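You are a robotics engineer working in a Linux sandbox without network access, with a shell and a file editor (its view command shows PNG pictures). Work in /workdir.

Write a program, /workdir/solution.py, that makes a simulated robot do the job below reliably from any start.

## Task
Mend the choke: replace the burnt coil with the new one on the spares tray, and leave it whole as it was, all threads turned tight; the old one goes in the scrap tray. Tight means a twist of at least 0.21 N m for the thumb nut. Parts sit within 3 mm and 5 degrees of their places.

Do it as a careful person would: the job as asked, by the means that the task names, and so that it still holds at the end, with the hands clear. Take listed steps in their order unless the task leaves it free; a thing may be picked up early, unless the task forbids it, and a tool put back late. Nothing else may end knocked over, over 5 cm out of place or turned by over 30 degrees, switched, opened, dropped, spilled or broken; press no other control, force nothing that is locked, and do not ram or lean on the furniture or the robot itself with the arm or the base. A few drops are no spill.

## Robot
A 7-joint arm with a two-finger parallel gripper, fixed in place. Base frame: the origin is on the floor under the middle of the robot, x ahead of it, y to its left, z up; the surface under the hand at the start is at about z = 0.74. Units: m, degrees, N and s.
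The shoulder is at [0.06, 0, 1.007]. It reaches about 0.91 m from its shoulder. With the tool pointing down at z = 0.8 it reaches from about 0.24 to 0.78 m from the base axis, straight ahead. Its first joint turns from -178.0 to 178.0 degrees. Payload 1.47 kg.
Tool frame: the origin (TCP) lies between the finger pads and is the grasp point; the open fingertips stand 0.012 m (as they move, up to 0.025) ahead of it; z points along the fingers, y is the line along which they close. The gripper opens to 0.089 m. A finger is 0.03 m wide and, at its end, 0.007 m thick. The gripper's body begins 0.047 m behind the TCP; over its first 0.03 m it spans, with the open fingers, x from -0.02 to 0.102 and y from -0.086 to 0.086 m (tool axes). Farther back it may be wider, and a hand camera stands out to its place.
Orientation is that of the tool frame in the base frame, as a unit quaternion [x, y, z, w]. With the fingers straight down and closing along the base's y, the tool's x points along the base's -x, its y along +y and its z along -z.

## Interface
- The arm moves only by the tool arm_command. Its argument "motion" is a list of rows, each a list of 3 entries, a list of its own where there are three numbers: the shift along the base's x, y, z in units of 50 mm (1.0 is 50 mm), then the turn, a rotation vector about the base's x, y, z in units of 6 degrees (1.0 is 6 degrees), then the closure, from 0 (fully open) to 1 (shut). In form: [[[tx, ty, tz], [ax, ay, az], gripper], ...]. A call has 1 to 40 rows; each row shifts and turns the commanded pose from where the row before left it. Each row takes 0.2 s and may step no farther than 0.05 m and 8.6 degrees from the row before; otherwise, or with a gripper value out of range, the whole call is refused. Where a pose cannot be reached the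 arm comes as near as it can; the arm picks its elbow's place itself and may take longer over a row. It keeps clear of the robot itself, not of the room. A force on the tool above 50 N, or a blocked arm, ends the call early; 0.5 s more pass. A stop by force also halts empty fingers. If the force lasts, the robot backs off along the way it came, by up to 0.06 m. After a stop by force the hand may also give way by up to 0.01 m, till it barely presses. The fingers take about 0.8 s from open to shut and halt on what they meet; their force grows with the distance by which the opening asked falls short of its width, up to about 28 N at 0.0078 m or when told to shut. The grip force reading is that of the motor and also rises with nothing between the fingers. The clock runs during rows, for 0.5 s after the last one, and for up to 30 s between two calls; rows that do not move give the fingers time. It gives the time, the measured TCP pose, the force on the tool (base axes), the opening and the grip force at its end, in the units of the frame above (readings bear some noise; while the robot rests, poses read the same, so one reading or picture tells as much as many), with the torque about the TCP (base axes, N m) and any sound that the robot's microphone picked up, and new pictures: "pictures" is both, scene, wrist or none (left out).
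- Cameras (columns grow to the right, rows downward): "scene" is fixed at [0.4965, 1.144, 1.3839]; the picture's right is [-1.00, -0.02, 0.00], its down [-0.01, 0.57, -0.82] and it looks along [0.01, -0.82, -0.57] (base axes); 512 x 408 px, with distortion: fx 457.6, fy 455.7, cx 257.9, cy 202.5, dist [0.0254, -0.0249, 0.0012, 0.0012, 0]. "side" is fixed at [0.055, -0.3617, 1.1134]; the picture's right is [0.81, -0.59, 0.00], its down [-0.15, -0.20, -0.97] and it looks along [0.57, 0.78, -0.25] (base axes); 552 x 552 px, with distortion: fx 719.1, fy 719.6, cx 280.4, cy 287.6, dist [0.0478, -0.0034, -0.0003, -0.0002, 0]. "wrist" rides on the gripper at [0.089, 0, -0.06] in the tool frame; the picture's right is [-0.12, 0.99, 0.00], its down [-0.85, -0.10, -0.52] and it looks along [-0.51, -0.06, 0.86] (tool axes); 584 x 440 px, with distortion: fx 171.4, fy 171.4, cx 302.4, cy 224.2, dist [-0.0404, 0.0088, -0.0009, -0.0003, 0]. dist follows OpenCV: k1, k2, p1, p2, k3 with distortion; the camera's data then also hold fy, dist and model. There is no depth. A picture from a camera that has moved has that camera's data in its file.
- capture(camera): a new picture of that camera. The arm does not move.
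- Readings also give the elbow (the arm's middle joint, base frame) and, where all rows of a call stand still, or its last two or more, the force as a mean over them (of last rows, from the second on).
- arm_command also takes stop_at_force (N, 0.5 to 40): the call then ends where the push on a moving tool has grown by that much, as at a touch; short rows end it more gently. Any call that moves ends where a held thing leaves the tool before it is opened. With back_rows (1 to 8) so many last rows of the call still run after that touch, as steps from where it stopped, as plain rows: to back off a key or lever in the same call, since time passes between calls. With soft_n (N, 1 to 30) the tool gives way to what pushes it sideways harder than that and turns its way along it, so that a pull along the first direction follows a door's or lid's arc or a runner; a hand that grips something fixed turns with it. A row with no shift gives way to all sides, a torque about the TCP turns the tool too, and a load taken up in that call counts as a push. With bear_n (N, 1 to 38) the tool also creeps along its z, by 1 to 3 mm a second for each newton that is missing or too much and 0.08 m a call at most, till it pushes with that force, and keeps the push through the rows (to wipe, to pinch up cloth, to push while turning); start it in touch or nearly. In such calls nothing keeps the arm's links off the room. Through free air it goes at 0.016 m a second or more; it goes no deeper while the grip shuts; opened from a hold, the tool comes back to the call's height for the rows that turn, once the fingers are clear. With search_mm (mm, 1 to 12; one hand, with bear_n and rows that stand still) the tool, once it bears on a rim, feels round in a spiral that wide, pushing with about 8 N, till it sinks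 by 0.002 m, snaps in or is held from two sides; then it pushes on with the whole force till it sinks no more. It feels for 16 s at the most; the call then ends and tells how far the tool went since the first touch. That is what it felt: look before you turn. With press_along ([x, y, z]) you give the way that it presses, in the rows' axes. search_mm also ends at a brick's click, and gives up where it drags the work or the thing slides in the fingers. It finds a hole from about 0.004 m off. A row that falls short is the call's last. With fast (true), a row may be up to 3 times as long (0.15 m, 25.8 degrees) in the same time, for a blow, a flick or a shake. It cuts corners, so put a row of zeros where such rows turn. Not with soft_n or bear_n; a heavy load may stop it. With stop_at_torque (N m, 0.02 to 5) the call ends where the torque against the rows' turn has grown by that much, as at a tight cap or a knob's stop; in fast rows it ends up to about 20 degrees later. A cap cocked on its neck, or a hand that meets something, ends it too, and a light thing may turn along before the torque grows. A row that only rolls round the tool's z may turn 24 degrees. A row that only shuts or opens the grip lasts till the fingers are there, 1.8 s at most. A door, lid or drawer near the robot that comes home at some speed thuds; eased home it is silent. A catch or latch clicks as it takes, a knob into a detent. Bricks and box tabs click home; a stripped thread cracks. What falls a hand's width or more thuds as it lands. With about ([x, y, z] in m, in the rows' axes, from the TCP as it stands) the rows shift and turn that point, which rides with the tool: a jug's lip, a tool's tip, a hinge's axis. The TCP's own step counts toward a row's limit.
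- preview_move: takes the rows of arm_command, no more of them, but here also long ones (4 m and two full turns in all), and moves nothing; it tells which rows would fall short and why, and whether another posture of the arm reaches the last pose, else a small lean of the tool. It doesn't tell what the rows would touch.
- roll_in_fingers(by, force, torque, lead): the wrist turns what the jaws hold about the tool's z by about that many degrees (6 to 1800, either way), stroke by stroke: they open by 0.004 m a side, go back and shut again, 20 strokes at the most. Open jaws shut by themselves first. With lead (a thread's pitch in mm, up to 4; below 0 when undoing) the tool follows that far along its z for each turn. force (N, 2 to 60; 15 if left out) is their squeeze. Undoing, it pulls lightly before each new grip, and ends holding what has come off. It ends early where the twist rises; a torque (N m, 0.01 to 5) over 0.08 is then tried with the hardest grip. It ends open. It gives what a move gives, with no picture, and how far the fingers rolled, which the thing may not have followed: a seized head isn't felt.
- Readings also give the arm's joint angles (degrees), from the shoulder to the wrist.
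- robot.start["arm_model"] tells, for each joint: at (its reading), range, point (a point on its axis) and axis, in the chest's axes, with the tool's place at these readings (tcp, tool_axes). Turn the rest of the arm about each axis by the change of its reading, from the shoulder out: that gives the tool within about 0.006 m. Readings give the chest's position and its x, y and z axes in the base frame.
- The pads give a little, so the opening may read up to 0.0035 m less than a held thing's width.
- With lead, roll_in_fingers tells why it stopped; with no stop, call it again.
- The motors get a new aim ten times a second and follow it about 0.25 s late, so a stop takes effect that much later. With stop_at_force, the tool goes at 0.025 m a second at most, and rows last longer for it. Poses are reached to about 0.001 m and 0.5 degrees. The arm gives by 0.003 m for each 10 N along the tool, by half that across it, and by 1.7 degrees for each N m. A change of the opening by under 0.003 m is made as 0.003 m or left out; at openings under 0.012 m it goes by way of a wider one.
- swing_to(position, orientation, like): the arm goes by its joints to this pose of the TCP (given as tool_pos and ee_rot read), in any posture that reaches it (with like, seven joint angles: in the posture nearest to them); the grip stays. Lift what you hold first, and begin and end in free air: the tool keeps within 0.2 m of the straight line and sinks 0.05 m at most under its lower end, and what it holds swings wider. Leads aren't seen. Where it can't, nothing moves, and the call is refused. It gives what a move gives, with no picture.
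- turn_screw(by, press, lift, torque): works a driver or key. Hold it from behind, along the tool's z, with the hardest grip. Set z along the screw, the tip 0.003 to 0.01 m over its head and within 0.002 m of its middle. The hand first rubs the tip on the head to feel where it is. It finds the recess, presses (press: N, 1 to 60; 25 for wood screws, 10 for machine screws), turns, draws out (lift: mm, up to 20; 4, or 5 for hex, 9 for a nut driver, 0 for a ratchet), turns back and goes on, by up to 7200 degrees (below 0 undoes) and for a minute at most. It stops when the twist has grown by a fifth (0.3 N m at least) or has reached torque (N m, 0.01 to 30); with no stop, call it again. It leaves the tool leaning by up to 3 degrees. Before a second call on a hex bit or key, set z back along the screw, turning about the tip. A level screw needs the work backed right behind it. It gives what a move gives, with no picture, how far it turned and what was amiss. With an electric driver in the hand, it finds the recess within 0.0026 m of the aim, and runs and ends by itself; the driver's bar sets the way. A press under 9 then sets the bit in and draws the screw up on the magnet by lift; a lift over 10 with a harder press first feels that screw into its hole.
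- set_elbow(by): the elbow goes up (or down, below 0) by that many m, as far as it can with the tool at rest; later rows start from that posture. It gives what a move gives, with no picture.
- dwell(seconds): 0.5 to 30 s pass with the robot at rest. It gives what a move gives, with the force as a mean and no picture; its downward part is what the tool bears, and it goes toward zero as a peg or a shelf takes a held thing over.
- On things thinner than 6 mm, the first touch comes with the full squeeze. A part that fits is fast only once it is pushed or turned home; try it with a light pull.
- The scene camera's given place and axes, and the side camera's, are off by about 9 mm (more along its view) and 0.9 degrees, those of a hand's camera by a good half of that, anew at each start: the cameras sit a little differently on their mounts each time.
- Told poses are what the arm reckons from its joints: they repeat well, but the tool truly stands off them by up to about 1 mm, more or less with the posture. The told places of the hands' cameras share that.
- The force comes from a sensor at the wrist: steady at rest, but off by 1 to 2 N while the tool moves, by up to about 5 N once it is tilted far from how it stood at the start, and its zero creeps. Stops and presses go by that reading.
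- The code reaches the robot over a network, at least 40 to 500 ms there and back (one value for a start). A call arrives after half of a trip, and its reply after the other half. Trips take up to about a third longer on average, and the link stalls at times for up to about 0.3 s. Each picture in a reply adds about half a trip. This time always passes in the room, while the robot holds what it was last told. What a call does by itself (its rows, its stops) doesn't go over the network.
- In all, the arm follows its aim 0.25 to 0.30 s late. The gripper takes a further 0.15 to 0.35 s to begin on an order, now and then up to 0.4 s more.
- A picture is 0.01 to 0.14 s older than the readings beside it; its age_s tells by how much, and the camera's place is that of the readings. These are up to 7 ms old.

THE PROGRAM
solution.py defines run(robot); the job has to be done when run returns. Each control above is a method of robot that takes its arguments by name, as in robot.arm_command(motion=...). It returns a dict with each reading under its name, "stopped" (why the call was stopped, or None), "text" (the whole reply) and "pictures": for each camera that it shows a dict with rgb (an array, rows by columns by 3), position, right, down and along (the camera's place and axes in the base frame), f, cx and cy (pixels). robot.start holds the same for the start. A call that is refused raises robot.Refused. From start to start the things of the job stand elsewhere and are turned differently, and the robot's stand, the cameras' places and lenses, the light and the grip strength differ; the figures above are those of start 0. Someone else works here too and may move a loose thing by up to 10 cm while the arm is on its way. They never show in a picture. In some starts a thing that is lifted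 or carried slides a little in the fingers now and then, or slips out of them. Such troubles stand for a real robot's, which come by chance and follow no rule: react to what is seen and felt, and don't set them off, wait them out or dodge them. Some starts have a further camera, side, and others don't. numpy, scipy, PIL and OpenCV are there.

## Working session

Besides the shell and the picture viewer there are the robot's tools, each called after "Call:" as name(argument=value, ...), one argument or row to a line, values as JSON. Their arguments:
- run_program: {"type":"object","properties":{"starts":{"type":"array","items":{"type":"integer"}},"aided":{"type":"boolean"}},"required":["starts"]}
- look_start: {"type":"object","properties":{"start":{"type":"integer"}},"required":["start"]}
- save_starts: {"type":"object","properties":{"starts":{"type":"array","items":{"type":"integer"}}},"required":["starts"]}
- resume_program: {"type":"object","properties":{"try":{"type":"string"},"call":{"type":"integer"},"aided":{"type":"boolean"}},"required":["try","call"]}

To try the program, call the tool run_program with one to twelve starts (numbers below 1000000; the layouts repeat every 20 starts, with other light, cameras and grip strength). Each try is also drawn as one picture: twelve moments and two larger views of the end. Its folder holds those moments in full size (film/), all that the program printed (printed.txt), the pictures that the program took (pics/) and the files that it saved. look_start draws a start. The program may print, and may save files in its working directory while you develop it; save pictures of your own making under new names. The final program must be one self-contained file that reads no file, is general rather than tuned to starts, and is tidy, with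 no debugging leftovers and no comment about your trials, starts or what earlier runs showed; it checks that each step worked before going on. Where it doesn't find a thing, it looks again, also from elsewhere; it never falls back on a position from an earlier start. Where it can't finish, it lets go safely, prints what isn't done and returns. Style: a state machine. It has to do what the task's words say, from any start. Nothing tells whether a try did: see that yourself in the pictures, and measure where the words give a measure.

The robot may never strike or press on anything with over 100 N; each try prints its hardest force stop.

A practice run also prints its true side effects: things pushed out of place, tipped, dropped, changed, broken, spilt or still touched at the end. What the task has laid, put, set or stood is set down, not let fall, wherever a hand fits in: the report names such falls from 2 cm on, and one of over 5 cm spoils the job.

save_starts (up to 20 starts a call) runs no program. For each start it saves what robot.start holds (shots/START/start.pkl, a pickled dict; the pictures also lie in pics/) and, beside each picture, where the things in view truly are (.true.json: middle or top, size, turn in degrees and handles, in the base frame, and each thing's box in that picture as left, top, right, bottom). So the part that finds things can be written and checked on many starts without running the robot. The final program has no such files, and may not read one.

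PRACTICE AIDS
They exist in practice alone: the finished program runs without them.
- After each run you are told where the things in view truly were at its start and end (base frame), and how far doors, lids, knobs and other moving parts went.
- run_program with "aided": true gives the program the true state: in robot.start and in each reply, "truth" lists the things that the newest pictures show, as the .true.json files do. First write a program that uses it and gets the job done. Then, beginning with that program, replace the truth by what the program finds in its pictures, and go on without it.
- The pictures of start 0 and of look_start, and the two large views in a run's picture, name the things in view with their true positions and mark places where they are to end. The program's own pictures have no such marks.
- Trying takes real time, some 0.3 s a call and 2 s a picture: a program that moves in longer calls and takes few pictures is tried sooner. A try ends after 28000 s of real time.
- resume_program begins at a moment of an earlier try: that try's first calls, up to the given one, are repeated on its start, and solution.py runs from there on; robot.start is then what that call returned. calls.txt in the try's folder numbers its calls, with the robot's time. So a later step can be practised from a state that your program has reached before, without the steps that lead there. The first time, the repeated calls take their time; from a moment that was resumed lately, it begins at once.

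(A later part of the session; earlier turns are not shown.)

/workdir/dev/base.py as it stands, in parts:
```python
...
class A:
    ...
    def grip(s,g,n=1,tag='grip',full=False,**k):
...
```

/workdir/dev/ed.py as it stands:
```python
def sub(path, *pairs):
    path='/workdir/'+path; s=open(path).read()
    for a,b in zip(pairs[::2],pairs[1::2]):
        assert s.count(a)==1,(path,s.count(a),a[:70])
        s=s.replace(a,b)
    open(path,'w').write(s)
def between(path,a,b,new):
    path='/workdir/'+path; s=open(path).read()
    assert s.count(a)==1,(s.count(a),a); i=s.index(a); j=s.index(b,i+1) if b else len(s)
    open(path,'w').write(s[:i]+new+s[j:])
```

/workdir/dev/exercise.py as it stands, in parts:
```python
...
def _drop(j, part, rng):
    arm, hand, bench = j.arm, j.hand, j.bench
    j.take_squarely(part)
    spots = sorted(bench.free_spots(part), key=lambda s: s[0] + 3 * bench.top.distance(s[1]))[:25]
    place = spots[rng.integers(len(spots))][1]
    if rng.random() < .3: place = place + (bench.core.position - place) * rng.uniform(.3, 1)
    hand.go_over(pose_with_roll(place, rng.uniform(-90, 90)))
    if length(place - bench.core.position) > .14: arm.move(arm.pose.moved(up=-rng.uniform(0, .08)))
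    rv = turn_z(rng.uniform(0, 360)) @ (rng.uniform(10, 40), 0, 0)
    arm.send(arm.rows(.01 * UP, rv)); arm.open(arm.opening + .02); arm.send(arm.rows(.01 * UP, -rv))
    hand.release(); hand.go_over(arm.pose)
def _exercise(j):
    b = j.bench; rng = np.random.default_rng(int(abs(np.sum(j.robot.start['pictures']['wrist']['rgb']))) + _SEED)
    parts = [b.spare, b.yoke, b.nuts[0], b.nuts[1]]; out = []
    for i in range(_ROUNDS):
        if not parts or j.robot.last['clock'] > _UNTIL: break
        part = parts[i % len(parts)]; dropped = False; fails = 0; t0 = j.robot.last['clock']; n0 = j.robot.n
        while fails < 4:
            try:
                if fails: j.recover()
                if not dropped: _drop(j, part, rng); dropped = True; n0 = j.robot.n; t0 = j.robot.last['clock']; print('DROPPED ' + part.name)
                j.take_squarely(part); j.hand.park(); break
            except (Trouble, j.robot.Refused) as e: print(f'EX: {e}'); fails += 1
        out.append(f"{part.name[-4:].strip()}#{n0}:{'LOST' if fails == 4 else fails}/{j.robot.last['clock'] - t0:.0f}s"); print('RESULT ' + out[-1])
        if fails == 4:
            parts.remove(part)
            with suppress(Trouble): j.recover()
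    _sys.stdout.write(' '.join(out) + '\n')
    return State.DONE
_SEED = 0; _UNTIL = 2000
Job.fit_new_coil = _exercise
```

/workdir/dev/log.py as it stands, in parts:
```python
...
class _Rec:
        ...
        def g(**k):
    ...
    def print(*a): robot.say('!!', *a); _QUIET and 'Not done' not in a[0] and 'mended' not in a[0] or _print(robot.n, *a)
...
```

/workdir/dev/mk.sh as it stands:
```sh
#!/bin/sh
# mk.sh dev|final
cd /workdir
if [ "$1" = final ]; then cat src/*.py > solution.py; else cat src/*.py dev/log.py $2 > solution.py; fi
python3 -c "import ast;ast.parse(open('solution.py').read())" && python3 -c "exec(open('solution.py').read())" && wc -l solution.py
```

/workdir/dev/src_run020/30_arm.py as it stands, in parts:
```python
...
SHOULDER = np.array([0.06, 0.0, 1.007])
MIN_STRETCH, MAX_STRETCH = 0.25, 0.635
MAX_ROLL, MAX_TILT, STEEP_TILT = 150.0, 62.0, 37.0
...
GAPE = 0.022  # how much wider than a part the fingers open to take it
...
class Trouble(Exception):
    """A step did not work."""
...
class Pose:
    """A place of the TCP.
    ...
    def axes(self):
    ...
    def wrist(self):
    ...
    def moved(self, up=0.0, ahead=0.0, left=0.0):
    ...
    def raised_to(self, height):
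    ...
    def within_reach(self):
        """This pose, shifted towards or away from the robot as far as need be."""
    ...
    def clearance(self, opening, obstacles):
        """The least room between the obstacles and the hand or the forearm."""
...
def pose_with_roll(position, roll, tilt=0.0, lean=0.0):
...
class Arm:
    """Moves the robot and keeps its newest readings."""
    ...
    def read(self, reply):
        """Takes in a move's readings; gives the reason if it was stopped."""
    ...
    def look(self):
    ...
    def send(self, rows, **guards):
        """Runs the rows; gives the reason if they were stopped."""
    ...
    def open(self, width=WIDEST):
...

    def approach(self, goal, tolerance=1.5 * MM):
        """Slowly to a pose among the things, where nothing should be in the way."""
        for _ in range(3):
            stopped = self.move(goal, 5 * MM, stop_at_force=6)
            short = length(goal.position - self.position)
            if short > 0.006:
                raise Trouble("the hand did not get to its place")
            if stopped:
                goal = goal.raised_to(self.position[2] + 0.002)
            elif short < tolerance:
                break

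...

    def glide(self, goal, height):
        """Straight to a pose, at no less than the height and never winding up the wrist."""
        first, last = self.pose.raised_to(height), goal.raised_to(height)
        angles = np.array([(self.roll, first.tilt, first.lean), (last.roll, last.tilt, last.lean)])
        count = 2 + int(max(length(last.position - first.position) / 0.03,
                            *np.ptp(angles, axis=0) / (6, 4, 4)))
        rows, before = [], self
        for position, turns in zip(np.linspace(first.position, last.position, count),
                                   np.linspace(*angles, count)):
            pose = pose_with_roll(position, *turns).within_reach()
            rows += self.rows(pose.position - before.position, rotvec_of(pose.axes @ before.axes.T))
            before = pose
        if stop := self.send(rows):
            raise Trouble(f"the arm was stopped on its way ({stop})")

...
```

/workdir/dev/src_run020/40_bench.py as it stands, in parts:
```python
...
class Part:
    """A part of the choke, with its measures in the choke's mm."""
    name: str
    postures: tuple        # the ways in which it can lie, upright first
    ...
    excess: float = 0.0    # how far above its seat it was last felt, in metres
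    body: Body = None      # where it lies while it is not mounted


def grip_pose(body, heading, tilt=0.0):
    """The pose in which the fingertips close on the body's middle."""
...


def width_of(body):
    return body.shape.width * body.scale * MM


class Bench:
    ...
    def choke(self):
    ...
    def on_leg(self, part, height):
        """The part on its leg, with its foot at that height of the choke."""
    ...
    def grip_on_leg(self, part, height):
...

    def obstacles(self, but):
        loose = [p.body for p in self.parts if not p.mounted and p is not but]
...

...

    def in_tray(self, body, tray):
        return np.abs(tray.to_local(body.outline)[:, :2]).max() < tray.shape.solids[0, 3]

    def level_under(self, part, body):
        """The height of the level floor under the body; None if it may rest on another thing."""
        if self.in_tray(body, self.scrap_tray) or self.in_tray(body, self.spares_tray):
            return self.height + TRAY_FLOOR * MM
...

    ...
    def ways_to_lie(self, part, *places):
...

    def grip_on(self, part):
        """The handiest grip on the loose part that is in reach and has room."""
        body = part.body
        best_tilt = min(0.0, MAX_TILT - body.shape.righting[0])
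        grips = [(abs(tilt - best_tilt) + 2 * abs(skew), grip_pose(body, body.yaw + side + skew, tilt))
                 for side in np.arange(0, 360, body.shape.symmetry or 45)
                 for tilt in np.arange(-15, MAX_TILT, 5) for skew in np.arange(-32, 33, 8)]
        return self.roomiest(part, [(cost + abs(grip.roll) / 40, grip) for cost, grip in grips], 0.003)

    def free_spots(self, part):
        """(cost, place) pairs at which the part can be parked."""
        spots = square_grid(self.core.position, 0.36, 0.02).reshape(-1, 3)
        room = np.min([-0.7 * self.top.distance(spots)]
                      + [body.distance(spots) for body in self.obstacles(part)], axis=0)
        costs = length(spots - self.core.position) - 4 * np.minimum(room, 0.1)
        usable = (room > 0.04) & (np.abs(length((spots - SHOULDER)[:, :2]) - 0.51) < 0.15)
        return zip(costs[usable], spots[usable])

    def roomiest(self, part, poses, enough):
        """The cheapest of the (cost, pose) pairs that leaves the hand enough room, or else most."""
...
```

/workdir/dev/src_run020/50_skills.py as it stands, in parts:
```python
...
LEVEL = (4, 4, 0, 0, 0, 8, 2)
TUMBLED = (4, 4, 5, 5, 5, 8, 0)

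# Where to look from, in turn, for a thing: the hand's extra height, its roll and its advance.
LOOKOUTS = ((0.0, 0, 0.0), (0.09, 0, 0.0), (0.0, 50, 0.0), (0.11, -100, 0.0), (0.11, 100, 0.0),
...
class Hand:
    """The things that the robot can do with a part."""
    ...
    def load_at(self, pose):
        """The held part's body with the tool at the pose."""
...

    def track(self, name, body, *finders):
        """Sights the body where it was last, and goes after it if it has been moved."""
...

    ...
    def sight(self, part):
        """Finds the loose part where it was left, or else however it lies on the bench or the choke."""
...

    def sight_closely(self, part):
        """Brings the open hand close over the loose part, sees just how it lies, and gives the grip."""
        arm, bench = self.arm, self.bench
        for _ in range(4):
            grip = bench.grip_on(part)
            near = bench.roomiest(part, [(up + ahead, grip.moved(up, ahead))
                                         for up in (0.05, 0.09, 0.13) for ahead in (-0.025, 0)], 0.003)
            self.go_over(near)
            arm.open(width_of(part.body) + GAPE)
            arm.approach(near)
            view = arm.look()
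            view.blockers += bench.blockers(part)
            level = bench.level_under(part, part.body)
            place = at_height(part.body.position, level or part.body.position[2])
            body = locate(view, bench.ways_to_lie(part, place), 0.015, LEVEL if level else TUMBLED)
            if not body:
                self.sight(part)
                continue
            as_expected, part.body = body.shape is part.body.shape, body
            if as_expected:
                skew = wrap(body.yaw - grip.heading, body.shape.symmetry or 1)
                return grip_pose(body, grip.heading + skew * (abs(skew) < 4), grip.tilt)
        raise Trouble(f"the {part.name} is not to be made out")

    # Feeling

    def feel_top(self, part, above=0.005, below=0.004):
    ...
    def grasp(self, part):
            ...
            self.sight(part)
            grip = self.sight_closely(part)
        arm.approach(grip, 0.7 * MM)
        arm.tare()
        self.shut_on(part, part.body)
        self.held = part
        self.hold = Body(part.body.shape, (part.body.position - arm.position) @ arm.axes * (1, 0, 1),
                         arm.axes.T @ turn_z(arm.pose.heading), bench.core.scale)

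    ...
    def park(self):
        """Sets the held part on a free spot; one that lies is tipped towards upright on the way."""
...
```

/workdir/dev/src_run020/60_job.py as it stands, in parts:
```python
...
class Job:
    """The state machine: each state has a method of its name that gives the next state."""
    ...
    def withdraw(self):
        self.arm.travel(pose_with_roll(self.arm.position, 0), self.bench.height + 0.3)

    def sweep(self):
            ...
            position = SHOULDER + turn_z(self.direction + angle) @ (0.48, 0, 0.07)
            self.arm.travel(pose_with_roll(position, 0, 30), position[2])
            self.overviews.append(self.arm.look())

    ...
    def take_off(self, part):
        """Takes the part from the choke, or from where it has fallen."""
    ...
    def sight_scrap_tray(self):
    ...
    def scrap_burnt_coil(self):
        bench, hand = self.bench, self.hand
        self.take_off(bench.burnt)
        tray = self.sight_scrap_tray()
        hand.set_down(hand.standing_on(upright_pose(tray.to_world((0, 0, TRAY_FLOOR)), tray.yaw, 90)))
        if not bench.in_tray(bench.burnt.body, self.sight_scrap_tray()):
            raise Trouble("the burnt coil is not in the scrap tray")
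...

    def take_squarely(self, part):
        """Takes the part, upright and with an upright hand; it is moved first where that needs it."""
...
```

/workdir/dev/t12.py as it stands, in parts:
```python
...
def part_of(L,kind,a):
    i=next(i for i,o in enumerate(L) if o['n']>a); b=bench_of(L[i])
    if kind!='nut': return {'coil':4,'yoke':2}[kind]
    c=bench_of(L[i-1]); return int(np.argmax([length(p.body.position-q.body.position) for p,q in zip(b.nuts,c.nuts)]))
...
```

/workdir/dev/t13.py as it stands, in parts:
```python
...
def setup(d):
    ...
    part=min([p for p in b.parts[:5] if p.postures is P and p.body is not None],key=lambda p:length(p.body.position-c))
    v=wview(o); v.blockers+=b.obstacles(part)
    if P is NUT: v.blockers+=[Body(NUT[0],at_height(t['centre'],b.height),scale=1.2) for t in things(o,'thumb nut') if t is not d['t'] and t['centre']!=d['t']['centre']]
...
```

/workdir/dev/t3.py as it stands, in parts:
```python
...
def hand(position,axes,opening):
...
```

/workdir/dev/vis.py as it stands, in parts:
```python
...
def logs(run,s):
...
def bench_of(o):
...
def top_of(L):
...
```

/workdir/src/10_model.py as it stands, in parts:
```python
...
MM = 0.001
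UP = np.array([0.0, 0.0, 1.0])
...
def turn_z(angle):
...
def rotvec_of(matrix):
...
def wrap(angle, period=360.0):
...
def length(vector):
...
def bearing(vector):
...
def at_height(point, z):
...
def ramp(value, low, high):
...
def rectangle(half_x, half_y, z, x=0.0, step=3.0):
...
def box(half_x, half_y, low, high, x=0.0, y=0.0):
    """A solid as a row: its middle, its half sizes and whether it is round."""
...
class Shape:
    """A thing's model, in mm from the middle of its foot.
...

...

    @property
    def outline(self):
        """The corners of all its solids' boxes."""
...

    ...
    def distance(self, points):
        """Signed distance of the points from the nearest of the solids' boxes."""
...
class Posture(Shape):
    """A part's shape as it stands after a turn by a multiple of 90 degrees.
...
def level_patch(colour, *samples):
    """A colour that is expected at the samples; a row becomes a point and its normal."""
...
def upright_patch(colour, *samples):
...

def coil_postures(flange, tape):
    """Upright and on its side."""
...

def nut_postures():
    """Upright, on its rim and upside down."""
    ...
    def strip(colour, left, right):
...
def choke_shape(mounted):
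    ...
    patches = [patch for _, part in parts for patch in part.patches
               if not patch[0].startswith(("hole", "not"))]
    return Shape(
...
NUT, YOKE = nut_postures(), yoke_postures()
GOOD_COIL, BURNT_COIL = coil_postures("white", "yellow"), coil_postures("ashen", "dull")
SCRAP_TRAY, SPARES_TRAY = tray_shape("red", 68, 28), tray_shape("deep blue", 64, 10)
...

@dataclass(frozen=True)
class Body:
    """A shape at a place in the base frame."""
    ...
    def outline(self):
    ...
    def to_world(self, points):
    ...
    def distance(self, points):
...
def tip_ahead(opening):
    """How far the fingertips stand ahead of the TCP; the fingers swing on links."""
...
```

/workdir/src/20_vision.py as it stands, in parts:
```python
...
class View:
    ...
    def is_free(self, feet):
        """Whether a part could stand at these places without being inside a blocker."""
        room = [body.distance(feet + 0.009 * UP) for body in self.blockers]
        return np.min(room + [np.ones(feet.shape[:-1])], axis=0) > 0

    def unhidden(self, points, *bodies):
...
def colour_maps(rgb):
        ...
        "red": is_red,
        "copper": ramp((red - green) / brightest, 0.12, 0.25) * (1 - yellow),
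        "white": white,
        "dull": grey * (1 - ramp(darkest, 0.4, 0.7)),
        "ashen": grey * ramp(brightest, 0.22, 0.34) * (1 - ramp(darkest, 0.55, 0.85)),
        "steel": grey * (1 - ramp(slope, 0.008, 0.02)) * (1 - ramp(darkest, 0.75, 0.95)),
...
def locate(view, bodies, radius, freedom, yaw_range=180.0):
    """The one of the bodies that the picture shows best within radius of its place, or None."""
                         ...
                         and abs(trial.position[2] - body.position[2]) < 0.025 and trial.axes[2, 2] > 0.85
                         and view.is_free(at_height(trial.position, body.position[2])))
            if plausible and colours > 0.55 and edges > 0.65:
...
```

```bash
cd /workdir/dev && python3 - <<'E'
from ed import *
between('src/10_model.py','def coil_postures','def nut_postures','''def coil_postures(flange, tape, wire):
    """Upright and on its side."""
    solids = [box(23, 23, 2, 46), box(25, 25, 0, 2), box(25, 25, 46, 48)]
    ends = [rectangle(25, 25, z) for z in (0, 48)] + [rectangle(14.8, 14.8, z, step=2) for z in (0, 48)]
    return (
        Posture(Shape(solids, ends + [rectangle(25, 25, z) for z in (2, 46)]), (0, 0, 0), 90, 30,
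                [level_patch(flange, rectangle(20, 20, 48, step=9)),
                 upright_patch(tape, *(rectangle(23.5, 23.5, z, step=11) for z in (19, 29))),
                 level_patch("not " + flange, rectangle(8, 8, 48, step=6)),
                 level_patch("border", rectangle(25, 25, 48, step=9)),
                 level_patch("border", rectangle(15, 15, 48, step=6))]),
        Posture(Shape(solids, ends + [rectangle(23.5, 23.5, z) for z in (13, 35)]), (0, 90, 0), 180, 15,
                [level_patch(tape, rectangle(7, 18, 48.5, step=6))]
                + [level_patch(wire, rectangle(2, 18, 48.5, x, 6)) for x in (-16, 16)]
                + [level_patch("border", rectangle(24, 25, 50, step=9))], (77, 0)))


''')
sub('src/10_model.py','''GOOD_COIL, BURNT_COIL = coil_postures("white", "yellow"), coil_postures("ashen", "dull")''',
'''GOOD_COIL = coil_postures("white", "yellow", "copper")
BURNT_COIL = coil_postures("ashen", "dull", "sooty")''','("hole", "not")','("hole", "border", "not")')
sub('src/20_vision.py','''ramp((red - green) / brightest, 0.12, 0.25)''','''ramp((red - green) / brightest, 0.08, 0.2)''',
'''        "ashen":''','''        "sooty": grey * (1 - ramp(darkest, 0.25, 0.45)),
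        "ashen":''',
'''        room = [body.distance(feet + 0.009 * UP) for body in self.blockers]
        return np.min(room + [np.ones(feet.shape[:-1])], axis=0) > 0
''','''        room = [body.distance(feet + 0.0075 * UP) for body in self.blockers]
        return np.min(room + [np.ones(feet.shape[:-1])], axis=0) > -0.0045
''','without being inside a blocker','without being well inside a blocker',
'and view.is_free(at_height(trial.position, body.position[2])))','and (guess is body or view.is_free(at_height(trial.position, body.position[2]))))')

between('src/30_arm.py','    def glide(self',None,'''    def route(self, goal):
        """Poses along the straight way to the goal; they never wind up the wrist."""
        start = self.pose
        angles = np.array([(self.roll, start.tilt, start.lean), (goal.roll, goal.tilt, goal.lean)])
        count = 2 + int(max(length((goal.position - start.position)[:2]) / 0.03,
                            *np.ptp(angles, axis=0) / (6, 4, 4)))
        return [pose_with_roll(position, *turns) for position, turns
                in zip(np.linspace(start.position, goal.position, count), np.linspace(*angles, count))]

    def follow(self, poses):
        rows, before = [], self
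        for pose in map(Pose.within_reach, poses):
            rows += self.rows(pose.position - before.position, rotvec_of(pose.axes @ before.axes.T))
            before = pose
        if stop := self.send(rows):
            raise Trouble(f"the arm was stopped on its way ({stop})")

    def swing(self, goal):
        """By the joints to a pose, with the elbow up and the forearm untwisted; tells if it could."""
        like = [bearing(goal.position - SHOULDER), 20, 0, 100, 0, 55 - goal.tilt, goal.roll]
        try:
            return not self.read(self.robot.swing_to(
                position=goal.position.tolist(), like=[float(angle) for angle in like],
                orientation=Rotation.from_matrix(goal.axes).as_quat().tolist()))
        except self.robot.Refused:
            return False

    def travel(self, goal, lowest):
        """To any pose; lowest gives the least height at which the hand may pass a pose.

        A straight move with a steeply tilted hand can turn the forearm over, so there the arm swings.
        """
        route = self.route(goal)
        heights = ndimage.maximum_filter1d([lowest(pose) for pose in route], 3)
        route = [pose.raised_to(height) for pose, height in zip(route, heights)]
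        if max(self.pose.tilt, goal.tilt) > STEEP_TILT or abs(self.joints[4]) > 100:
            height = heights.max() + 0.04
            self.follow([self.pose.raised_to(height)])
            if self.swing(goal.raised_to(height).within_reach()):
                route = route[-1:]
        self.follow(route)
''')
sub('src/30_arm.py','''    def approach(self, goal, tolerance=1.5 * MM):
        """Slowly to a pose among the things, where nothing should be in the way."""
''','''    def approach(self, goal, tolerance=1.5 * MM):
        """Slowly to a pose among the things; after a touch close to it the hand stays just clear."""
''','if short > 0.006:','if short > 0.01:')

between('src/40_bench.py','def grip_pose','def width_of','''def grip_pose(body, heading, tilt=0.0, along=0.0):
    """The pose in which the fingertips close squarely on the body, along mm from its middle."""
    unit, pinch, angle = body.scale * MM, 0.01, np.radians(tilt)
    height = body.shape.grip + (0.015 * abs(np.sin(angle)) + pinch * np.cos(angle)) / unit
    lean = -np.degrees(np.arcsin(body.axes[:, 2] @ turn_z(heading)[:, 1]))
    pose = Pose(body.to_world((along, 0, height)), heading, tilt, lean * is_propped(body))
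    behind = tip_ahead(body.shape.width * unit) - pinch
    return replace(pose, position=pose.position - behind * pose.axes[:, 2])


def is_propped(body):
    return body.axes[2, 2] < np.cos(np.radians(10))


''')
between('src/40_bench.py','    def obstacles','    def in_tray','''    def obstacles(self, but, least_width=0.0):
        loose = [p.body for p in self.parts
                 if not p.mounted and p is not but and p.postures[0].width >= least_width]
        return [self.choke, self.scrap_tray, self.spares_tray, self.leaflet, *loose]

    def blockers(self, part):
        """The obstacles that can hide the part, and a slab that rules out what lies before the bench."""
        brink = Shape([box(400, 1000, 0, 15, x=self.top.shape.solids[0, 3] + 400)])
        return self.obstacles(part, part.postures[0].width) + [replace(self.top, shape=brink)]

''')
between('src/40_bench.py','    def grip_on(self','    def free_spots','''    def grip_on(self, part):
        """The handiest grip on the loose part that is in reach, has room and has not failed yet.

        It is given as grip_pose's heading, tilt and along.
        """
        body, grips = part.body, {}
        best_tilt = min(0.0, MAX_TILT - body.shape.righting[0])
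        for side, skew, tilt, along in product(
                range(0, 360, min(body.shape.symmetry, 180) or 45), range(-24, 25, 8),
                range(-15, 61, 5), (0, -24, 24) if part is self.yoke else (0,)):
            pose = grip_pose(body, body.yaw + side + skew, tilt, along)
            misfit = abs(wrap(side + skew, body.shape.symmetry or 1))
            failures = sum(abs(wrap(pose.heading - other, 180)) < 20 for other in part.failed_headings)
            cost = abs(tilt - best_tilt) + 2 * misfit + abs(along) / 2 + abs(pose.roll) / 40 + 60 * failures
            grips[pose] = cost, along
        pose = self.roomiest(part, [(cost, pose) for pose, (cost, _) in grips.items()], 0.003)
        return pose.heading, pose.tilt, grips[pose][1]

''')
sub('src/40_bench.py','''    body: Body = None      # where it lies while it is not mounted
''','''    body: Body = None      # where it lies while it is not mounted
    failed_headings: list = field(default_factory=list)
''','''        if self.in_tray(body, self.scrap_tray) or''','''        if is_propped(body):
            return None
        if self.in_tray(body, self.scrap_tray) or''')
sub('src/30_arm.py','@dataclass(frozen=True)\nclass Pose','@dataclass(frozen=True, eq=False)\nclass Pose')

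between('src/50_skills.py','    @property\n    def safe_height','    def track','''    def lowest(self, pose):
        """The least height at which the hand passes the pose; a load goes no higher than it must."""
        bench = self.bench
        if not self.held:
            return bench.height + LOOKING_HEIGHT
        load, obstacles = self.load_at(pose), bench.obstacles(self.held)
        edges, foot = load.to_world(load.shape.edges[:, :3]), load.outline[:, 2].min()
        for level in np.linspace(bench.height + 0.04, bench.choke.outline[:, 2].max() + 0.013, 10):
            room = [body.distance(edges + (level - foot) * UP).min() for body in obstacles]
            if min(*room, pose.moved(up=level - foot).clearance(self.arm.opening, obstacles)) > 0.02:
                break
        return pose.position[2] + level - foot

    def go_over(self, pose):
        self.arm.travel(pose, self.lowest)

    # Looking

    def look_over(self, pose, rise=0.0, roll=0.0, advance=0.0):
        """A picture of what lies at the pose, from where the hand does not hide it."""
        roll = np.clip(pose.roll + roll, -135, 135)
        for tilt in (0, 15, 30, 45):
            lookout = (pose_with_roll(pose.position, roll / 4 if tilt else roll, tilt)
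                       .moved(ahead=advance - 0.05 - 0.1 * np.sin(np.radians(tilt)))
                       .raised_to(self.bench.height + LOOKING_HEIGHT + rise))
            if lookout.stretch < MAX_STRETCH + 0.03:
                break
        self.go_over(lookout)
        return self.arm.look()

''')
between('src/50_skills.py','    def sight_closely','    # Feeling','''    def sight_closely(self, part):
        """Brings the open hand close over the loose part, sees just how it lies, and gives the grip."""
        arm, bench = self.arm, self.bench
        for _ in range(4):
            heading, tilt, along = bench.grip_on(part)
            over = grip_pose(part.body, heading, max(tilt, 0))
            near = bench.roomiest(part, [(up + ahead, over.moved(up, ahead))
                                         for up in (0.05, 0.09, 0.13) for ahead in (-0.025, 0)], 0.003)
            self.go_over(near)
            arm.open(width_of(part.body) + GAPE)
            arm.approach(near)
            view = arm.look()
            view.blockers += bench.blockers(part)
            place, level = part.body.position, bench.level_under(part, part.body)
            body = (level and locate(view, bench.ways_to_lie(part, at_height(place, level)), 0.015, LEVEL)
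                    or locate(view, [part.body, *bench.ways_to_lie(part, place)], 0.015, TUMBLED))
            if not body:
                self.sight(part)
                continue
            as_expected, part.body = body.shape is part.body.shape, body
            if as_expected:
                skew = wrap(body.yaw - heading, body.shape.symmetry or 1)
                return grip_pose(body, heading + skew * (abs(skew) < 4), tilt, along)
        raise Trouble(f"the {part.name} is not to be made out")

''')
sub('src/50_skills.py','''            grip = self.sight_closely(part)
''','''            grip = self.sight_closely(part)
            part.failed_headings.append(grip.heading)
''','''        self.held = part
''','''        self.held, part.failed_headings = part, []
''','arm.axes.T @ turn_z(arm.pose.heading), bench.core.scale)','Pose(arm.position, 0, arm.pose.tilt).axes.T, bench.core.scale)',
'# Where to look from, in turn','LOOKING_HEIGHT = 0.165\n\n# Where to look from, in turn')
sub('src/60_job.py','self.arm.travel(pose_with_roll(self.arm.position, 0), self.bench.height + 0.3)','self.arm.travel(pose_with_roll(self.arm.position, 0), lambda _: self.bench.height + 0.3)',
'self.arm.travel(pose_with_roll(position, 0, 30), position[2])','self.arm.travel(pose_with_roll(position, 0, 30), lambda _: SHOULDER[2])',
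'''        self.take_off(bench.burnt)
        tray = self.sight_scrap_tray()
''','''        tray = self.sight_scrap_tray()
        self.take_off(bench.burnt)
''')
sub('dev/t13.py','v.blockers+=b.obstacles(part)','v.blockers+=b.obstacles(part,P[0].width)')
E
python3 t13.py c now; python3 t13.py b ow
```

```text
0 near {'ok': 16} 0.2s [0.88 0.97]
0 over {'ok': 17} 1.1s [0.88 0.96]
0 wide {'ok': 14, 'none': 1} 1.3s [0.96 0.91]
1 near {'ok': 18} 0.4s [0.96 0.91]
1 over {'ok': 27, 'none': 1} 1.2s [0.97 0.94]
1 wide {'ok': 17, 'none': 1} 1.2s [0.93 0.9 ]
lean near {'none': 3, 'off': 1, 'ok': 5} 0.3s [0.88 0.88]
lean over {'ok': 11, 'none': 1} 1.0s [0.88 0.86]
lean wide {'none': 1, 'ok': 4} 1.0s [0.87 0.89]
0 over {'ok': 27} 3.6s [0.87 0.98]
0 wide {'ok': 25} 3.9s [0.95 0.96]
```

```bash
cd /workdir/dev && python3 - <<'E'
from ed import *
between('dev/exercise.py','    spots = sorted','    arm.send(arm.rows(.01','''    leg = bench.on_leg(part, 0).position; here = at_height(arm.position, leg[2]); share = rng.uniform(0, .85)
    if length(leg - here) * (1 - share) < .04: share = .5
    hand.go_over(pose_with_roll(here + (leg - here) * share, arm.roll * (1 - share)))
    rv = turn_z(rng.uniform(0, 360)) @ (rng.uniform(10, 35), 0, 0)
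''')
sub('dev/exercise.py','parts = [b.spare, b.yoke, b.nuts[0], b.nuts[1]]','parts = [b.burnt, b.spare, b.yoke, b.nuts[0], b.nuts[1]]','Job.fit_new_coil = _exercise','Job.scrap_burnt_coil = _exercise',
'''                j.take_squarely(part); j.hand.park(); break
''','''                if part is b.burnt: _scrap(j); break
                j.take_squarely(part); j.hand.park(); break
''','_SEED = 0;','_scrap = Job.scrap_burnt_coil; _SEED = 0;','''        if fails == 4:
''','''        if fails == 4 or part is b.burnt:
''',"part.name[-4:].strip()","'burnt' if part is b.burnt else part.name[-4:].strip()","while fails < 4:","while fails < 4:\n            if j.robot.last['clock'] - t0 > 600: fails = 4; break")
sub('dev/t12.py',"{'coil':4,'yoke':2}","{'coil':4,'yoke':2,'burnt':3}")
E
cd ..; dev/mk.sh dev dev/exercise.py; cat > dev/t14.py <<'E'
from vis import *
L=logs(21,12); o=next(o for o in L if o['n']==351); b=bench_of(o); b.top=top_of(L)
class R:
    start=L[0]; Refused=KeyError
    def arm_command(s,motion,**k):
        p=s.p; Z=[]
        for r in motion: p=p+np.array(r[0])*.05; Z.append(round((p[2]-b.height)*1000))
        print(len(motion),Z); return L[0]
r=R(); arm=Arm(r); h=Hand(arm,b)
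for part in (b.yoke,b.nuts[0],b.spare):
    t=time.time(); g=b.grip_on(part); g=grip_pose(part.body,*g); print(part.name,b.grip_on(part),part.body.yaw,time.time()-t)
    arm.position,arm.axes,arm.opening,arm.joints=g.position,g.axes,width_of(part.body),[0]*6+[g.roll]; r.p=g.position
    h.held=part; h.hold=Body(part.body.shape,(part.body.position-arm.position)@arm.axes*(1,0,1),Pose(arm.position,0,arm.pose.tilt).axes.T,b.core.scale)
    t=time.time(); h.go_over(b.grip_on_leg(part,part.mouth+10)); print(time.time()-t)
E
python3 dev/t14.py
```

```text
1670 solution.py
yoke (np.float64(134.12572690261197), 0, -24) -45.87427309738801 0.07198452949523926
25 [46, 75, 75, 75, 75, 111, 121, 121, 121, 130, 130, 148, 148, 148, 148, 148, 148, 148, 148, 148, 148, 148, 148, 148, 148]
0.30227088928222656
thumb nut (np.float64(26.488548514490887), 25, 0) 26.488548514490887 0.41257548332214355
10 [53, 74, 74, 93, 121, 140, 158, 159, 159, 159]
0.050452470779418945
new coil (np.float64(423.8742583733882), 0, 0) 153.87425837338824 0.04243636131286621
13 [72, 92, 120, 148, 157, 175, 175, 175, 175, 175, 175, 175, 175]
0.14912891387939453
```

Call:
run_program(
  starts=[14,15,16,17,18,19,6,7,8,11,12,13],
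  aided=true,
)

```text
start 14: the program ran to its end; ended at 2039 s after 988 calls; force stops 0; side effects: none; picture: runs/022_start14/film.png
truly, at the start (base frame, m): choke core middle [0.521, 0.433, 0.804], turned -154.0 degrees; coil middle [0.514, 0.647, 0.776], turned -178.0 degrees; coil middle [0.49, 0.418, 0.802], turned -154.0 degrees; yoke bar middle [0.521, 0.433, 0.839], turned -154.0 degrees; thumb nut middle [0.553, 0.449, 0.855], turned -154.0 degrees; thumb nut middle [0.49, 0.418, 0.855], turned -154.0 degrees; burnt coil middle [0.553, 0.449, 0.802], turned -154.0 degrees; scrap tray top [0.5, 0.129, 0.752], turned -109.0 degrees; scrap tray middle [0.5, 0.129, 0.762], turned -109.0 degrees; spares tray middle [0.505, 0.64, 0.753], turned -82.0 degrees
truly, at the end (base frame, m): 
burnt#234:0/55s yoke#283:0/124s nut#356:0/116s nut#433:0/102s coil#530:0/54s yoke#577:0/47s nut#619:0/98s nut#752:1/47s coil#795:1/139s yoke#888:0/61s nut#936:0/98s

start 15: the program ran to its end; ended at 1906 s after 1016 calls; force stops 0; side effects: none; picture: runs/022_start15/film.png
truly, at the start (base frame, m): choke core middle [0.355, 0.432, 0.808], turned -114.0 degrees; coil middle [0.444, 0.768, 0.778], turned 51.0 degrees; coil middle [0.341, 0.398, 0.805], turned -114.0 degrees; yoke bar middle [0.355, 0.432, 0.844], turned -114.0 degrees; thumb nut middle [0.37, 0.465, 0.861], turned -114.0 degrees; thumb nut middle [0.341, 0.399, 0.861], turned -114.0 degrees; burnt coil middle [0.37, 0.465, 0.805], turned -114.0 degrees; scrap tray top [0.435, 0.16, 0.754], turned -98.0 degrees; scrap tray middle [0.435, 0.16, 0.764], turned -98.0 degrees; leaflet middle [0.719, 0.374, 0.886], turned -82.0 degrees
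truly, at the end (base frame, m): choke core middle [0.355, 0.432, 0.808], turned -114.0 degrees; coil middle [0.556, 0.311, 0.775], turned 32.0 degrees; coil middle [0.34, 0.399, 0.805], turned -114.0 degrees; yoke bar middle [0.339, 0.487, 0.767], turned -125.0 degrees; thumb nut middle [0.517, 0.452, 0.757], turned 134.0 degrees; thumb nut middle [0.435, 0.312, 0.757], turned 128.0 degrees; burnt coil middle [0.43, 0.16, 0.779], turned 80.0 degrees; scrap tray top [0.435, 0.16, 0.754], turned -98.0 degrees; scrap tray middle [0.435, 0.16, 0.764], turned -98.0 degrees; leaflet middle [0.719, 0.374, 0.886], turned -82.0 degrees
burnt#238:0/52s yoke#288:0/45s nut#363:0/97s nut#436:0/100s coil#538:0/42s yoke#583:0/52s nut#627:0/64s nut#680:0/45s coil#727:1/146s yoke#820:LOST/103s nut#886:0/87s nut#955:0/97s

start 16: the program ran to its end; ended at 2046 s after 1064 calls; force stops 0; side effects: none; picture: runs/022_start16/film.png
truly, at the start (base frame, m): choke core middle [0.548, 0.413, 0.797], turned -151.0 degrees; coil middle [0.544, 0.649, 0.768], turned 22.0 degrees; coil middle [0.517, 0.396, 0.794], turned -151.0 degrees; yoke bar middle [0.548, 0.413, 0.833], turned -151.0 degrees; thumb nut middle [0.58, 0.431, 0.85], turned -151.0 degrees; thumb nut middle [0.517, 0.396, 0.85], turned -151.0 degrees; burnt coil middle [0.58, 0.431, 0.794], turned -151.0 degrees; scrap tray top [0.614, 0.042, 0.743], turned -98.0 degrees
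truly, at the end (base frame, m): choke core middle [0.497, 0.397, 0.797], turned -169.0 degrees; coil middle [0.571, 0.27, 0.764], turned -67.0 degrees; coil middle [0.462, 0.391, 0.794], turned -169.0 degrees; yoke bar middle [0.478, 0.497, 0.748], turned -90.0 degrees; thumb nut middle [0.498, 0.176, 0.747], turned 129.0 degrees; thumb nut middle [0.618, 0.196, 0.747], turned 153.0 degrees; burnt coil middle [0.652, 0.038, 0.768], turned 179.0 degrees; scrap tray top [0.617, 0.041, 0.743], turned -98.0 degrees; scrap tray middle [0.617, 0.041, 0.754], turned -98.0 degrees; leaflet middle [0.786, 0.375, 0.876], turned -88.0 degrees
burnt#224:3/168s yoke#323:0/52s nut#368:0/133s nut#460:0/44s coil#565:2/150s yoke#670:0/72s nut#721:0/105s nut#799:0/45s coil#844:1/139s yoke#939:0/50s nut#981:0/150s

start 17: the program ran to its end; ended at 2058 s after 1043 calls; force stops 0; side effects: none; picture: runs/022_start17/film.png
truly, at the start (base frame, m): choke core middle [0.507, 0.315, 0.801], turned -55.0 degrees; coil middle [0.583, 0.651, 0.774], turned -165.0 degrees; coil middle [0.527, 0.287, 0.799], turned -55.0 degrees; yoke bar middle [0.507, 0.315, 0.836], turned -55.0 degrees; thumb nut middle [0.487, 0.343, 0.852], turned -55.0 degrees; thumb nut middle [0.526, 0.288, 0.852], turned -55.0 degrees; burnt coil middle [0.487, 0.343, 0.799], turned -55.0 degrees; scrap tray top [0.482, 0.082, 0.751], turned -89.0 degrees; scrap tray middle [0.482, 0.082, 0.762], turned -89.0 degrees
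truly, at the end (base frame, m): choke core middle [0.507, 0.315, 0.801], turned -55.0 degrees; coil middle [0.587, 0.395, 0.77], turned 127.0 degrees; coil middle [0.527, 0.288, 0.799], turned -55.0 degrees; yoke bar middle [0.408, 0.235, 0.756], turned 114.0 degrees; thumb nut middle [0.447, 0.495, 0.754], turned 88.0 degrees; thumb nut middle [0.647, 0.196, 0.754], turned -162.0 degrees; burnt coil middle [0.485, 0.083, 0.774], turned 91.0 degrees; scrap tray top [0.482, 0.082, 0.751], turned -89.0 degrees; scrap tray middle [0.482, 0.082, 0.762], turned -89.0 degrees
burnt#236:0/52s yoke#285:0/57s nut#331:0/91s nut#591:3/101s coil#696:0/43s yoke#741:0/101s nut#809:0/86s nut#881:0/46s coil#928:0/42s yoke#972:0/148s

start 18: the program ran to its end; ended at 2078 s after 1087 calls; force stops 0; side effects: ck nut2 on the floor; picture: runs/022_start18/film.png
truly, at the start (base frame, m): choke core middle [0.479, 0.483, 0.794], turned -52.0 degrees; coil middle [0.489, 0.68, 0.765], turned 114.0 degrees; coil middle [0.501, 0.454, 0.792], turned -52.0 degrees; yoke bar middle [0.479, 0.483, 0.831], turned -52.0 degrees; thumb nut middle [0.457, 0.512, 0.848], turned -52.0 degrees; thumb nut middle [0.501, 0.454, 0.848], turned -52.0 degrees; burnt coil middle [0.457, 0.512, 0.792], turned -52.0 degrees; scrap tray top [0.406, 0.28, 0.741], turned 105.0 degrees; scrap tray middle [0.406, 0.28, 0.751], turned 105.0 degrees
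truly, at the end (base frame, m): choke core middle [0.479, 0.483, 0.794], turned -52.0 degrees; coil middle [0.6, 0.244, 0.761], turned 114.0 degrees; coil middle [0.501, 0.454, 0.792], turned -52.0 degrees; yoke bar middle [0.36, 0.583, 0.746], turned -117.0 degrees; thumb nut middle [0.599, 0.363, 0.744], turned -45.0 degrees; thumb nut middle [-2.528, -0.894, 0.004], turned 74.0 degrees; burnt coil middle [0.407, 0.282, 0.765], turned -75.0 degrees; scrap tray top [0.406, 0.281, 0.741], turned 106.0 degrees; scrap tray middle [0.406, 0.281, 0.751], turned 106.0 degrees; leaflet middle [0.797, 0.329, 0.875], turned -84.0 degrees; spares tray middle [0.496, 0.69, 0.742], turned -80.0 degrees
burnt#243:0/48s yoke#302:0/46s nut#346:0/44s nut#391:0/89s coil#487:0/96s yoke#561:0/52s nut#663:0/45s nut#707:1/140s coil#803:0/100s yoke#878:0/105s nut#1022:1/113s

start 19: the program ran to its end; ended at 2076 s after 1155 calls; force stops 0; side effects: none; picture: runs/022_start19/film.png
truly, at the start (base frame, m): choke core middle [0.286, 0.513, 0.8], turned -43.0 degrees; coil middle [0.26, 0.537, 0.797], turned -43.0 degrees; coil middle [0.02, 0.688, 0.771], turned 6.0 degrees; yoke bar middle [0.286, 0.513, 0.835], turned -43.0 degrees; thumb nut middle [0.26, 0.537, 0.852], turned -43.0 degrees; thumb nut middle [0.312, 0.489, 0.852], turned -43.0 degrees; burnt coil middle [0.313, 0.489, 0.797], turned -43.0 degrees; scrap tray top [0.558, 0.194, 0.747], turned -40.0 degrees
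truly, at the end (base frame, m): choke core middle [0.456, 0.439, 0.8], turned -18.0 degrees; coil middle [0.422, 0.451, 0.797], turned -18.0 degrees; coil middle [0.286, 0.529, 0.767], turned 55.0 degrees; yoke bar middle [0.276, 0.379, 0.752], turned -120.0 degrees; thumb nut middle [0.176, 0.459, 0.75], turned -123.0 degrees; thumb nut middle [0.417, 0.299, 0.75], turned 39.0 degrees; burnt coil middle [0.561, 0.194, 0.771], turned -131.0 degrees; scrap tray top [0.558, 0.194, 0.747], turned -40.0 degrees; scrap tray middle [0.558, 0.194, 0.756], turned -40.0 degrees; leaflet middle [0.582, 0.562, 0.879], turned -51.0 degrees
burnt#238:0/48s yoke#287:0/45s nut#338:1/71s nut#400:1/116s coil#514:2/168s yoke#617:0/45s nut#702:2/74s nut#766:0/147s coil#875:0/38s yoke#922:0/95s nut#1016:0/149s nut#1121:0/50s

start 6: the program ran to its end; ended at 2198 s after 1118 calls; force stops 0; side effects: none; picture: runs/022_start6/film.png
truly, at the start (base frame, m): choke core middle [0.723, 0.028, 0.798], turned 171.0 degrees; coil middle [0.758, 0.023, 0.796], turned 171.0 degrees; coil middle [0.866, 0.178, 0.769], turned -130.0 degrees; yoke bar middle [0.723, 0.028, 0.833], turned 171.0 degrees; thumb nut middle [0.758, 0.023, 0.85], turned 171.0 degrees; thumb nut middle [0.688, 0.034, 0.85], turned 171.0 degrees; burnt coil middle [0.688, 0.034, 0.796], turned 171.0 degrees; scrap tray top [0.448, -0.239, 0.745], turned -149.0 degrees
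truly, at the end (base frame, m): choke core middle [0.725, 0.027, 0.798], turned 172.0 degrees; coil middle [0.76, 0.022, 0.795], turned 172.0 degrees; coil middle [0.566, 0.048, 0.765], turned 136.0 degrees; yoke bar middle [0.686, 0.166, 0.75], turned -165.0 degrees; thumb nut middle [0.706, -0.113, 0.749], turned 153.0 degrees; thumb nut middle [0.586, -0.093, 0.749], turned -118.0 degrees; burnt coil middle [0.449, -0.239, 0.771], turned 30.0 degrees; scrap tray top [0.448, -0.24, 0.745], turned -149.0 degrees; leaflet middle [0.822, -0.31, 0.881], turned -126.0 degrees; scrap tray middle [0.448, -0.24, 0.756], turned -149.0 degrees; spares tray middle [0.859, 0.171, 0.746], turned -89.0 degrees
burnt#239:0/61s yoke#288:0/51s nut#332:0/110s nut#411:0/105s coil#522:0/44s yoke#567:0/103s nut#635:0/156s nut#738:2/95s coil#806:0/102s yoke#881:0/96s nut#950:2/337s

start 7: the program ran to its end; ended at 2009 s after 1183 calls; force stops 1, the hardest at 50 N; side effects: none; picture: runs/022_start7/film.png
truly, at the start (base frame, m): choke core middle [0.335, -0.414, 0.791], turned -126.0 degrees; coil middle [0.687, -0.376, 0.761], turned 126.0 degrees; coil middle [0.313, -0.445, 0.789], turned -126.0 degrees; yoke bar middle [0.335, -0.414, 0.829], turned -126.0 degrees; thumb nut middle [0.357, -0.384, 0.846], turned -126.0 degrees; thumb nut middle [0.313, -0.445, 0.846], turned -126.0 degrees; burnt coil middle [0.357, -0.384, 0.789], turned -126.0 degrees; scrap tray top [0.067, -0.435, 0.735], turned 170.0 degrees; leaflet middle [0.362, -0.626, 0.866], turned -169.0 degrees; spares tray middle [0.696, -0.358, 0.736], turned -124.0 degrees
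truly, at the end (base frame, m): 
burnt#229:2/107s yoke#283:LOST/299s nut#445:0/37s coil#516:0/84s nut#590:0/78s nut#783:2/130s coil#884:0/162s nut#1059:1/36s nut#1105:1/106s

start 8: the program ran to its end; ended at 2192 s after 1130 calls; force stops 0; side effects: none; picture: runs/022_start8/film.png
truly, at the start (base frame, m): choke core middle [0.521, 0.445, 0.796], turned -145.0 degrees; coil middle [0.552, 0.466, 0.794], turned -145.0 degrees; coil middle [0.488, 0.613, 0.766], turned -77.0 degrees; yoke bar middle [0.521, 0.445, 0.834], turned -145.0 degrees; thumb nut middle [0.552, 0.466, 0.852], turned -145.0 degrees; thumb nut middle [0.49, 0.423, 0.852], turned -145.0 degrees; burnt coil middle [0.49, 0.423, 0.794], turned -145.0 degrees; scrap tray top [0.561, -0.035, 0.74], turned -84.0 degrees; spares tray middle [0.476, 0.604, 0.741], turned -100.0 degrees
truly, at the end (base frame, m): choke core middle [0.521, 0.446, 0.796], turned -146.0 degrees; coil middle [0.552, 0.467, 0.794], turned -146.0 degrees; coil middle [0.583, 0.283, 0.762], turned -87.0 degrees; yoke bar middle [0.581, 0.166, 0.746], turned -162.0 degrees; thumb nut middle [0.442, 0.246, 0.744], turned -86.0 degrees; thumb nut middle [0.522, 0.246, 0.744], turned -50.0 degrees; burnt coil middle [0.559, -0.036, 0.766], turned -173.0 degrees; scrap tray top [0.561, -0.034, 0.74], turned -84.0 degrees; scrap tray middle [0.561, -0.034, 0.749], turned -84.0 degrees; leaflet middle [0.78, 0.437, 0.859], turned -90.0 degrees; spares tray middle [0.476, 0.604, 0.741], turned -100.0 degrees
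burnt#225:0/44s yoke#270:0/109s nut#341:0/47s nut#447:0/83s coil#537:0/49s yoke#585:0/51s nut#627:0/87s nut#742:1/47s coil#789:0/97s yoke#863:3/190s nut#1101:1/55s

start 11: the program ran to its end; ended at 2110 s after 1104 calls; force stops 0; side effects: none; picture: runs/022_start11/film.png
truly, at the start (base frame, m): choke core middle [0.574, 0.325, 0.79], turned -91.0 degrees; coil middle [0.574, 0.358, 0.788], turned -91.0 degrees; coil middle [0.486, 0.514, 0.764], turned -151.0 degrees; yoke bar middle [0.574, 0.325, 0.822], turned -91.0 degrees; thumb nut middle [0.574, 0.358, 0.837], turned -91.0 degrees; thumb nut middle [0.573, 0.293, 0.837], turned -91.0 degrees; burnt coil middle [0.573, 0.293, 0.788], turned -91.0 degrees; scrap tray top [0.412, 0.169, 0.742], turned -10.0 degrees; spares tray middle [0.486, 0.514, 0.743], turned -89.0 degrees; scrap tray middle [0.412, 0.169, 0.753], turned -10.0 degrees
truly, at the end (base frame, m): choke core middle [0.564, 0.39, 0.79], turned -106.0 degrees; coil middle [0.573, 0.421, 0.788], turned -106.0 degrees; coil middle [0.643, 0.29, 0.76], turned 106.0 degrees; yoke bar middle [0.465, 0.29, 0.746], turned 75.0 degrees; thumb nut middle [0.525, 0.439, 0.75], turned -19.0 degrees; thumb nut middle [0.563, 0.23, 0.745], turned 107.0 degrees; burnt coil middle [0.422, 0.17, 0.765], turned 80.0 degrees; scrap tray top [0.416, 0.17, 0.742], turned -10.0 degrees; spares tray middle [0.477, 0.527, 0.743], turned -84.0 degrees; scrap tray middle [0.416, 0.17, 0.753], turned -10.0 degrees; leaflet middle [0.803, 0.263, 0.867], turned -84.0 degrees
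burnt#262:0/67s yoke#314:0/48s nut#355:0/100s nut#514:1/106s coil#610:0/97s yoke#680:0/61s nut#762:0/150s nut#867:1/66s coil#923:1/79s yoke#981:0/52s nut#1045:LOST/98s

start 12: the program ran to its end; ended at 2023 s after 872 calls; force stops 0; side effects: none; picture: runs/022_start12/film.png
truly, at the start (base frame, m): choke core middle [0.319, 0.534, 0.8], turned -8.0 degrees; coil middle [0.285, 0.539, 0.798], turned -8.0 degrees; coil middle [0.118, 0.658, 0.773], turned 17.0 degrees; yoke bar middle [0.319, 0.534, 0.834], turned -8.0 degrees; thumb nut middle [0.285, 0.539, 0.85], turned -8.0 degrees; thumb nut middle [0.353, 0.529, 0.85], turned -8.0 degrees; burnt coil middle [0.353, 0.529, 0.798], turned -8.0 degrees; scrap tray top [0.393, 0.382, 0.749], turned 88.0 degrees; scrap tray middle [0.393, 0.382, 0.758], turned 88.0 degrees; leaflet middle [0.563, 0.667, 0.878], turned -39.0 degrees
truly, at the end (base frame, m): choke core middle [0.319, 0.534, 0.8], turned -8.0 degrees; coil middle [0.285, 0.539, 0.798], turned -8.0 degrees; coil middle [0.286, 0.721, 0.77], turned -73.0 degrees; yoke bar middle [0.588, 0.397, 0.758], turned -164.0 degrees; thumb nut middle [0.239, 0.414, 0.753], turned 156.0 degrees; thumb nut middle [0.158, 0.514, 0.753], turned 109.0 degrees; burnt coil middle [0.394, 0.38, 0.773], turned -2.0 degrees; scrap tray top [0.393, 0.374, 0.749], turned 90.0 degrees; scrap tray middle [0.393, 0.374, 0.758], turned 90.0 degrees; spares tray middle [0.1, 0.66, 0.751], turned -59.0 degrees
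burnt#225:1/110s yoke#288:0/142s nut#363:0/104s nut#431:0/47s coil#499:LOST/44s nut#545:0/90s yoke#686:LOST/258s nut#779:0/97s nut#848:0/48s

start 13: the program ran to its end; ended at 2035 s after 1152 calls; force stops 0; side effects: ck nut2 on the floor; picture: runs/022_start13/film.png
truly, at the start (base frame, m): choke core middle [0.536, 0.383, 0.801], turned -75.0 degrees; coil middle [0.527, 0.416, 0.799], turned -75.0 degrees; coil middle [0.442, 0.748, 0.774], turned 128.0 degrees; yoke bar middle [0.536, 0.383, 0.835], turned -75.0 degrees; thumb nut middle [0.527, 0.416, 0.851], turned -75.0 degrees; thumb nut middle [0.545, 0.351, 0.851], turned -75.0 degrees; burnt coil middle [0.545, 0.35, 0.799], turned -75.0 degrees; scrap tray top [0.623, 0.12, 0.752], turned -85.0 degrees
truly, at the end (base frame, m): 
burnt#221:0/53s yoke#269:0/49s nut#315:0/92s nut#395:0/162s coil#535:0/91s yoke#611:0/46s nut#779:3/232s nut#899:LOST/134s nut#1023:LOST/149s yoke#1115:LOST/46s
```

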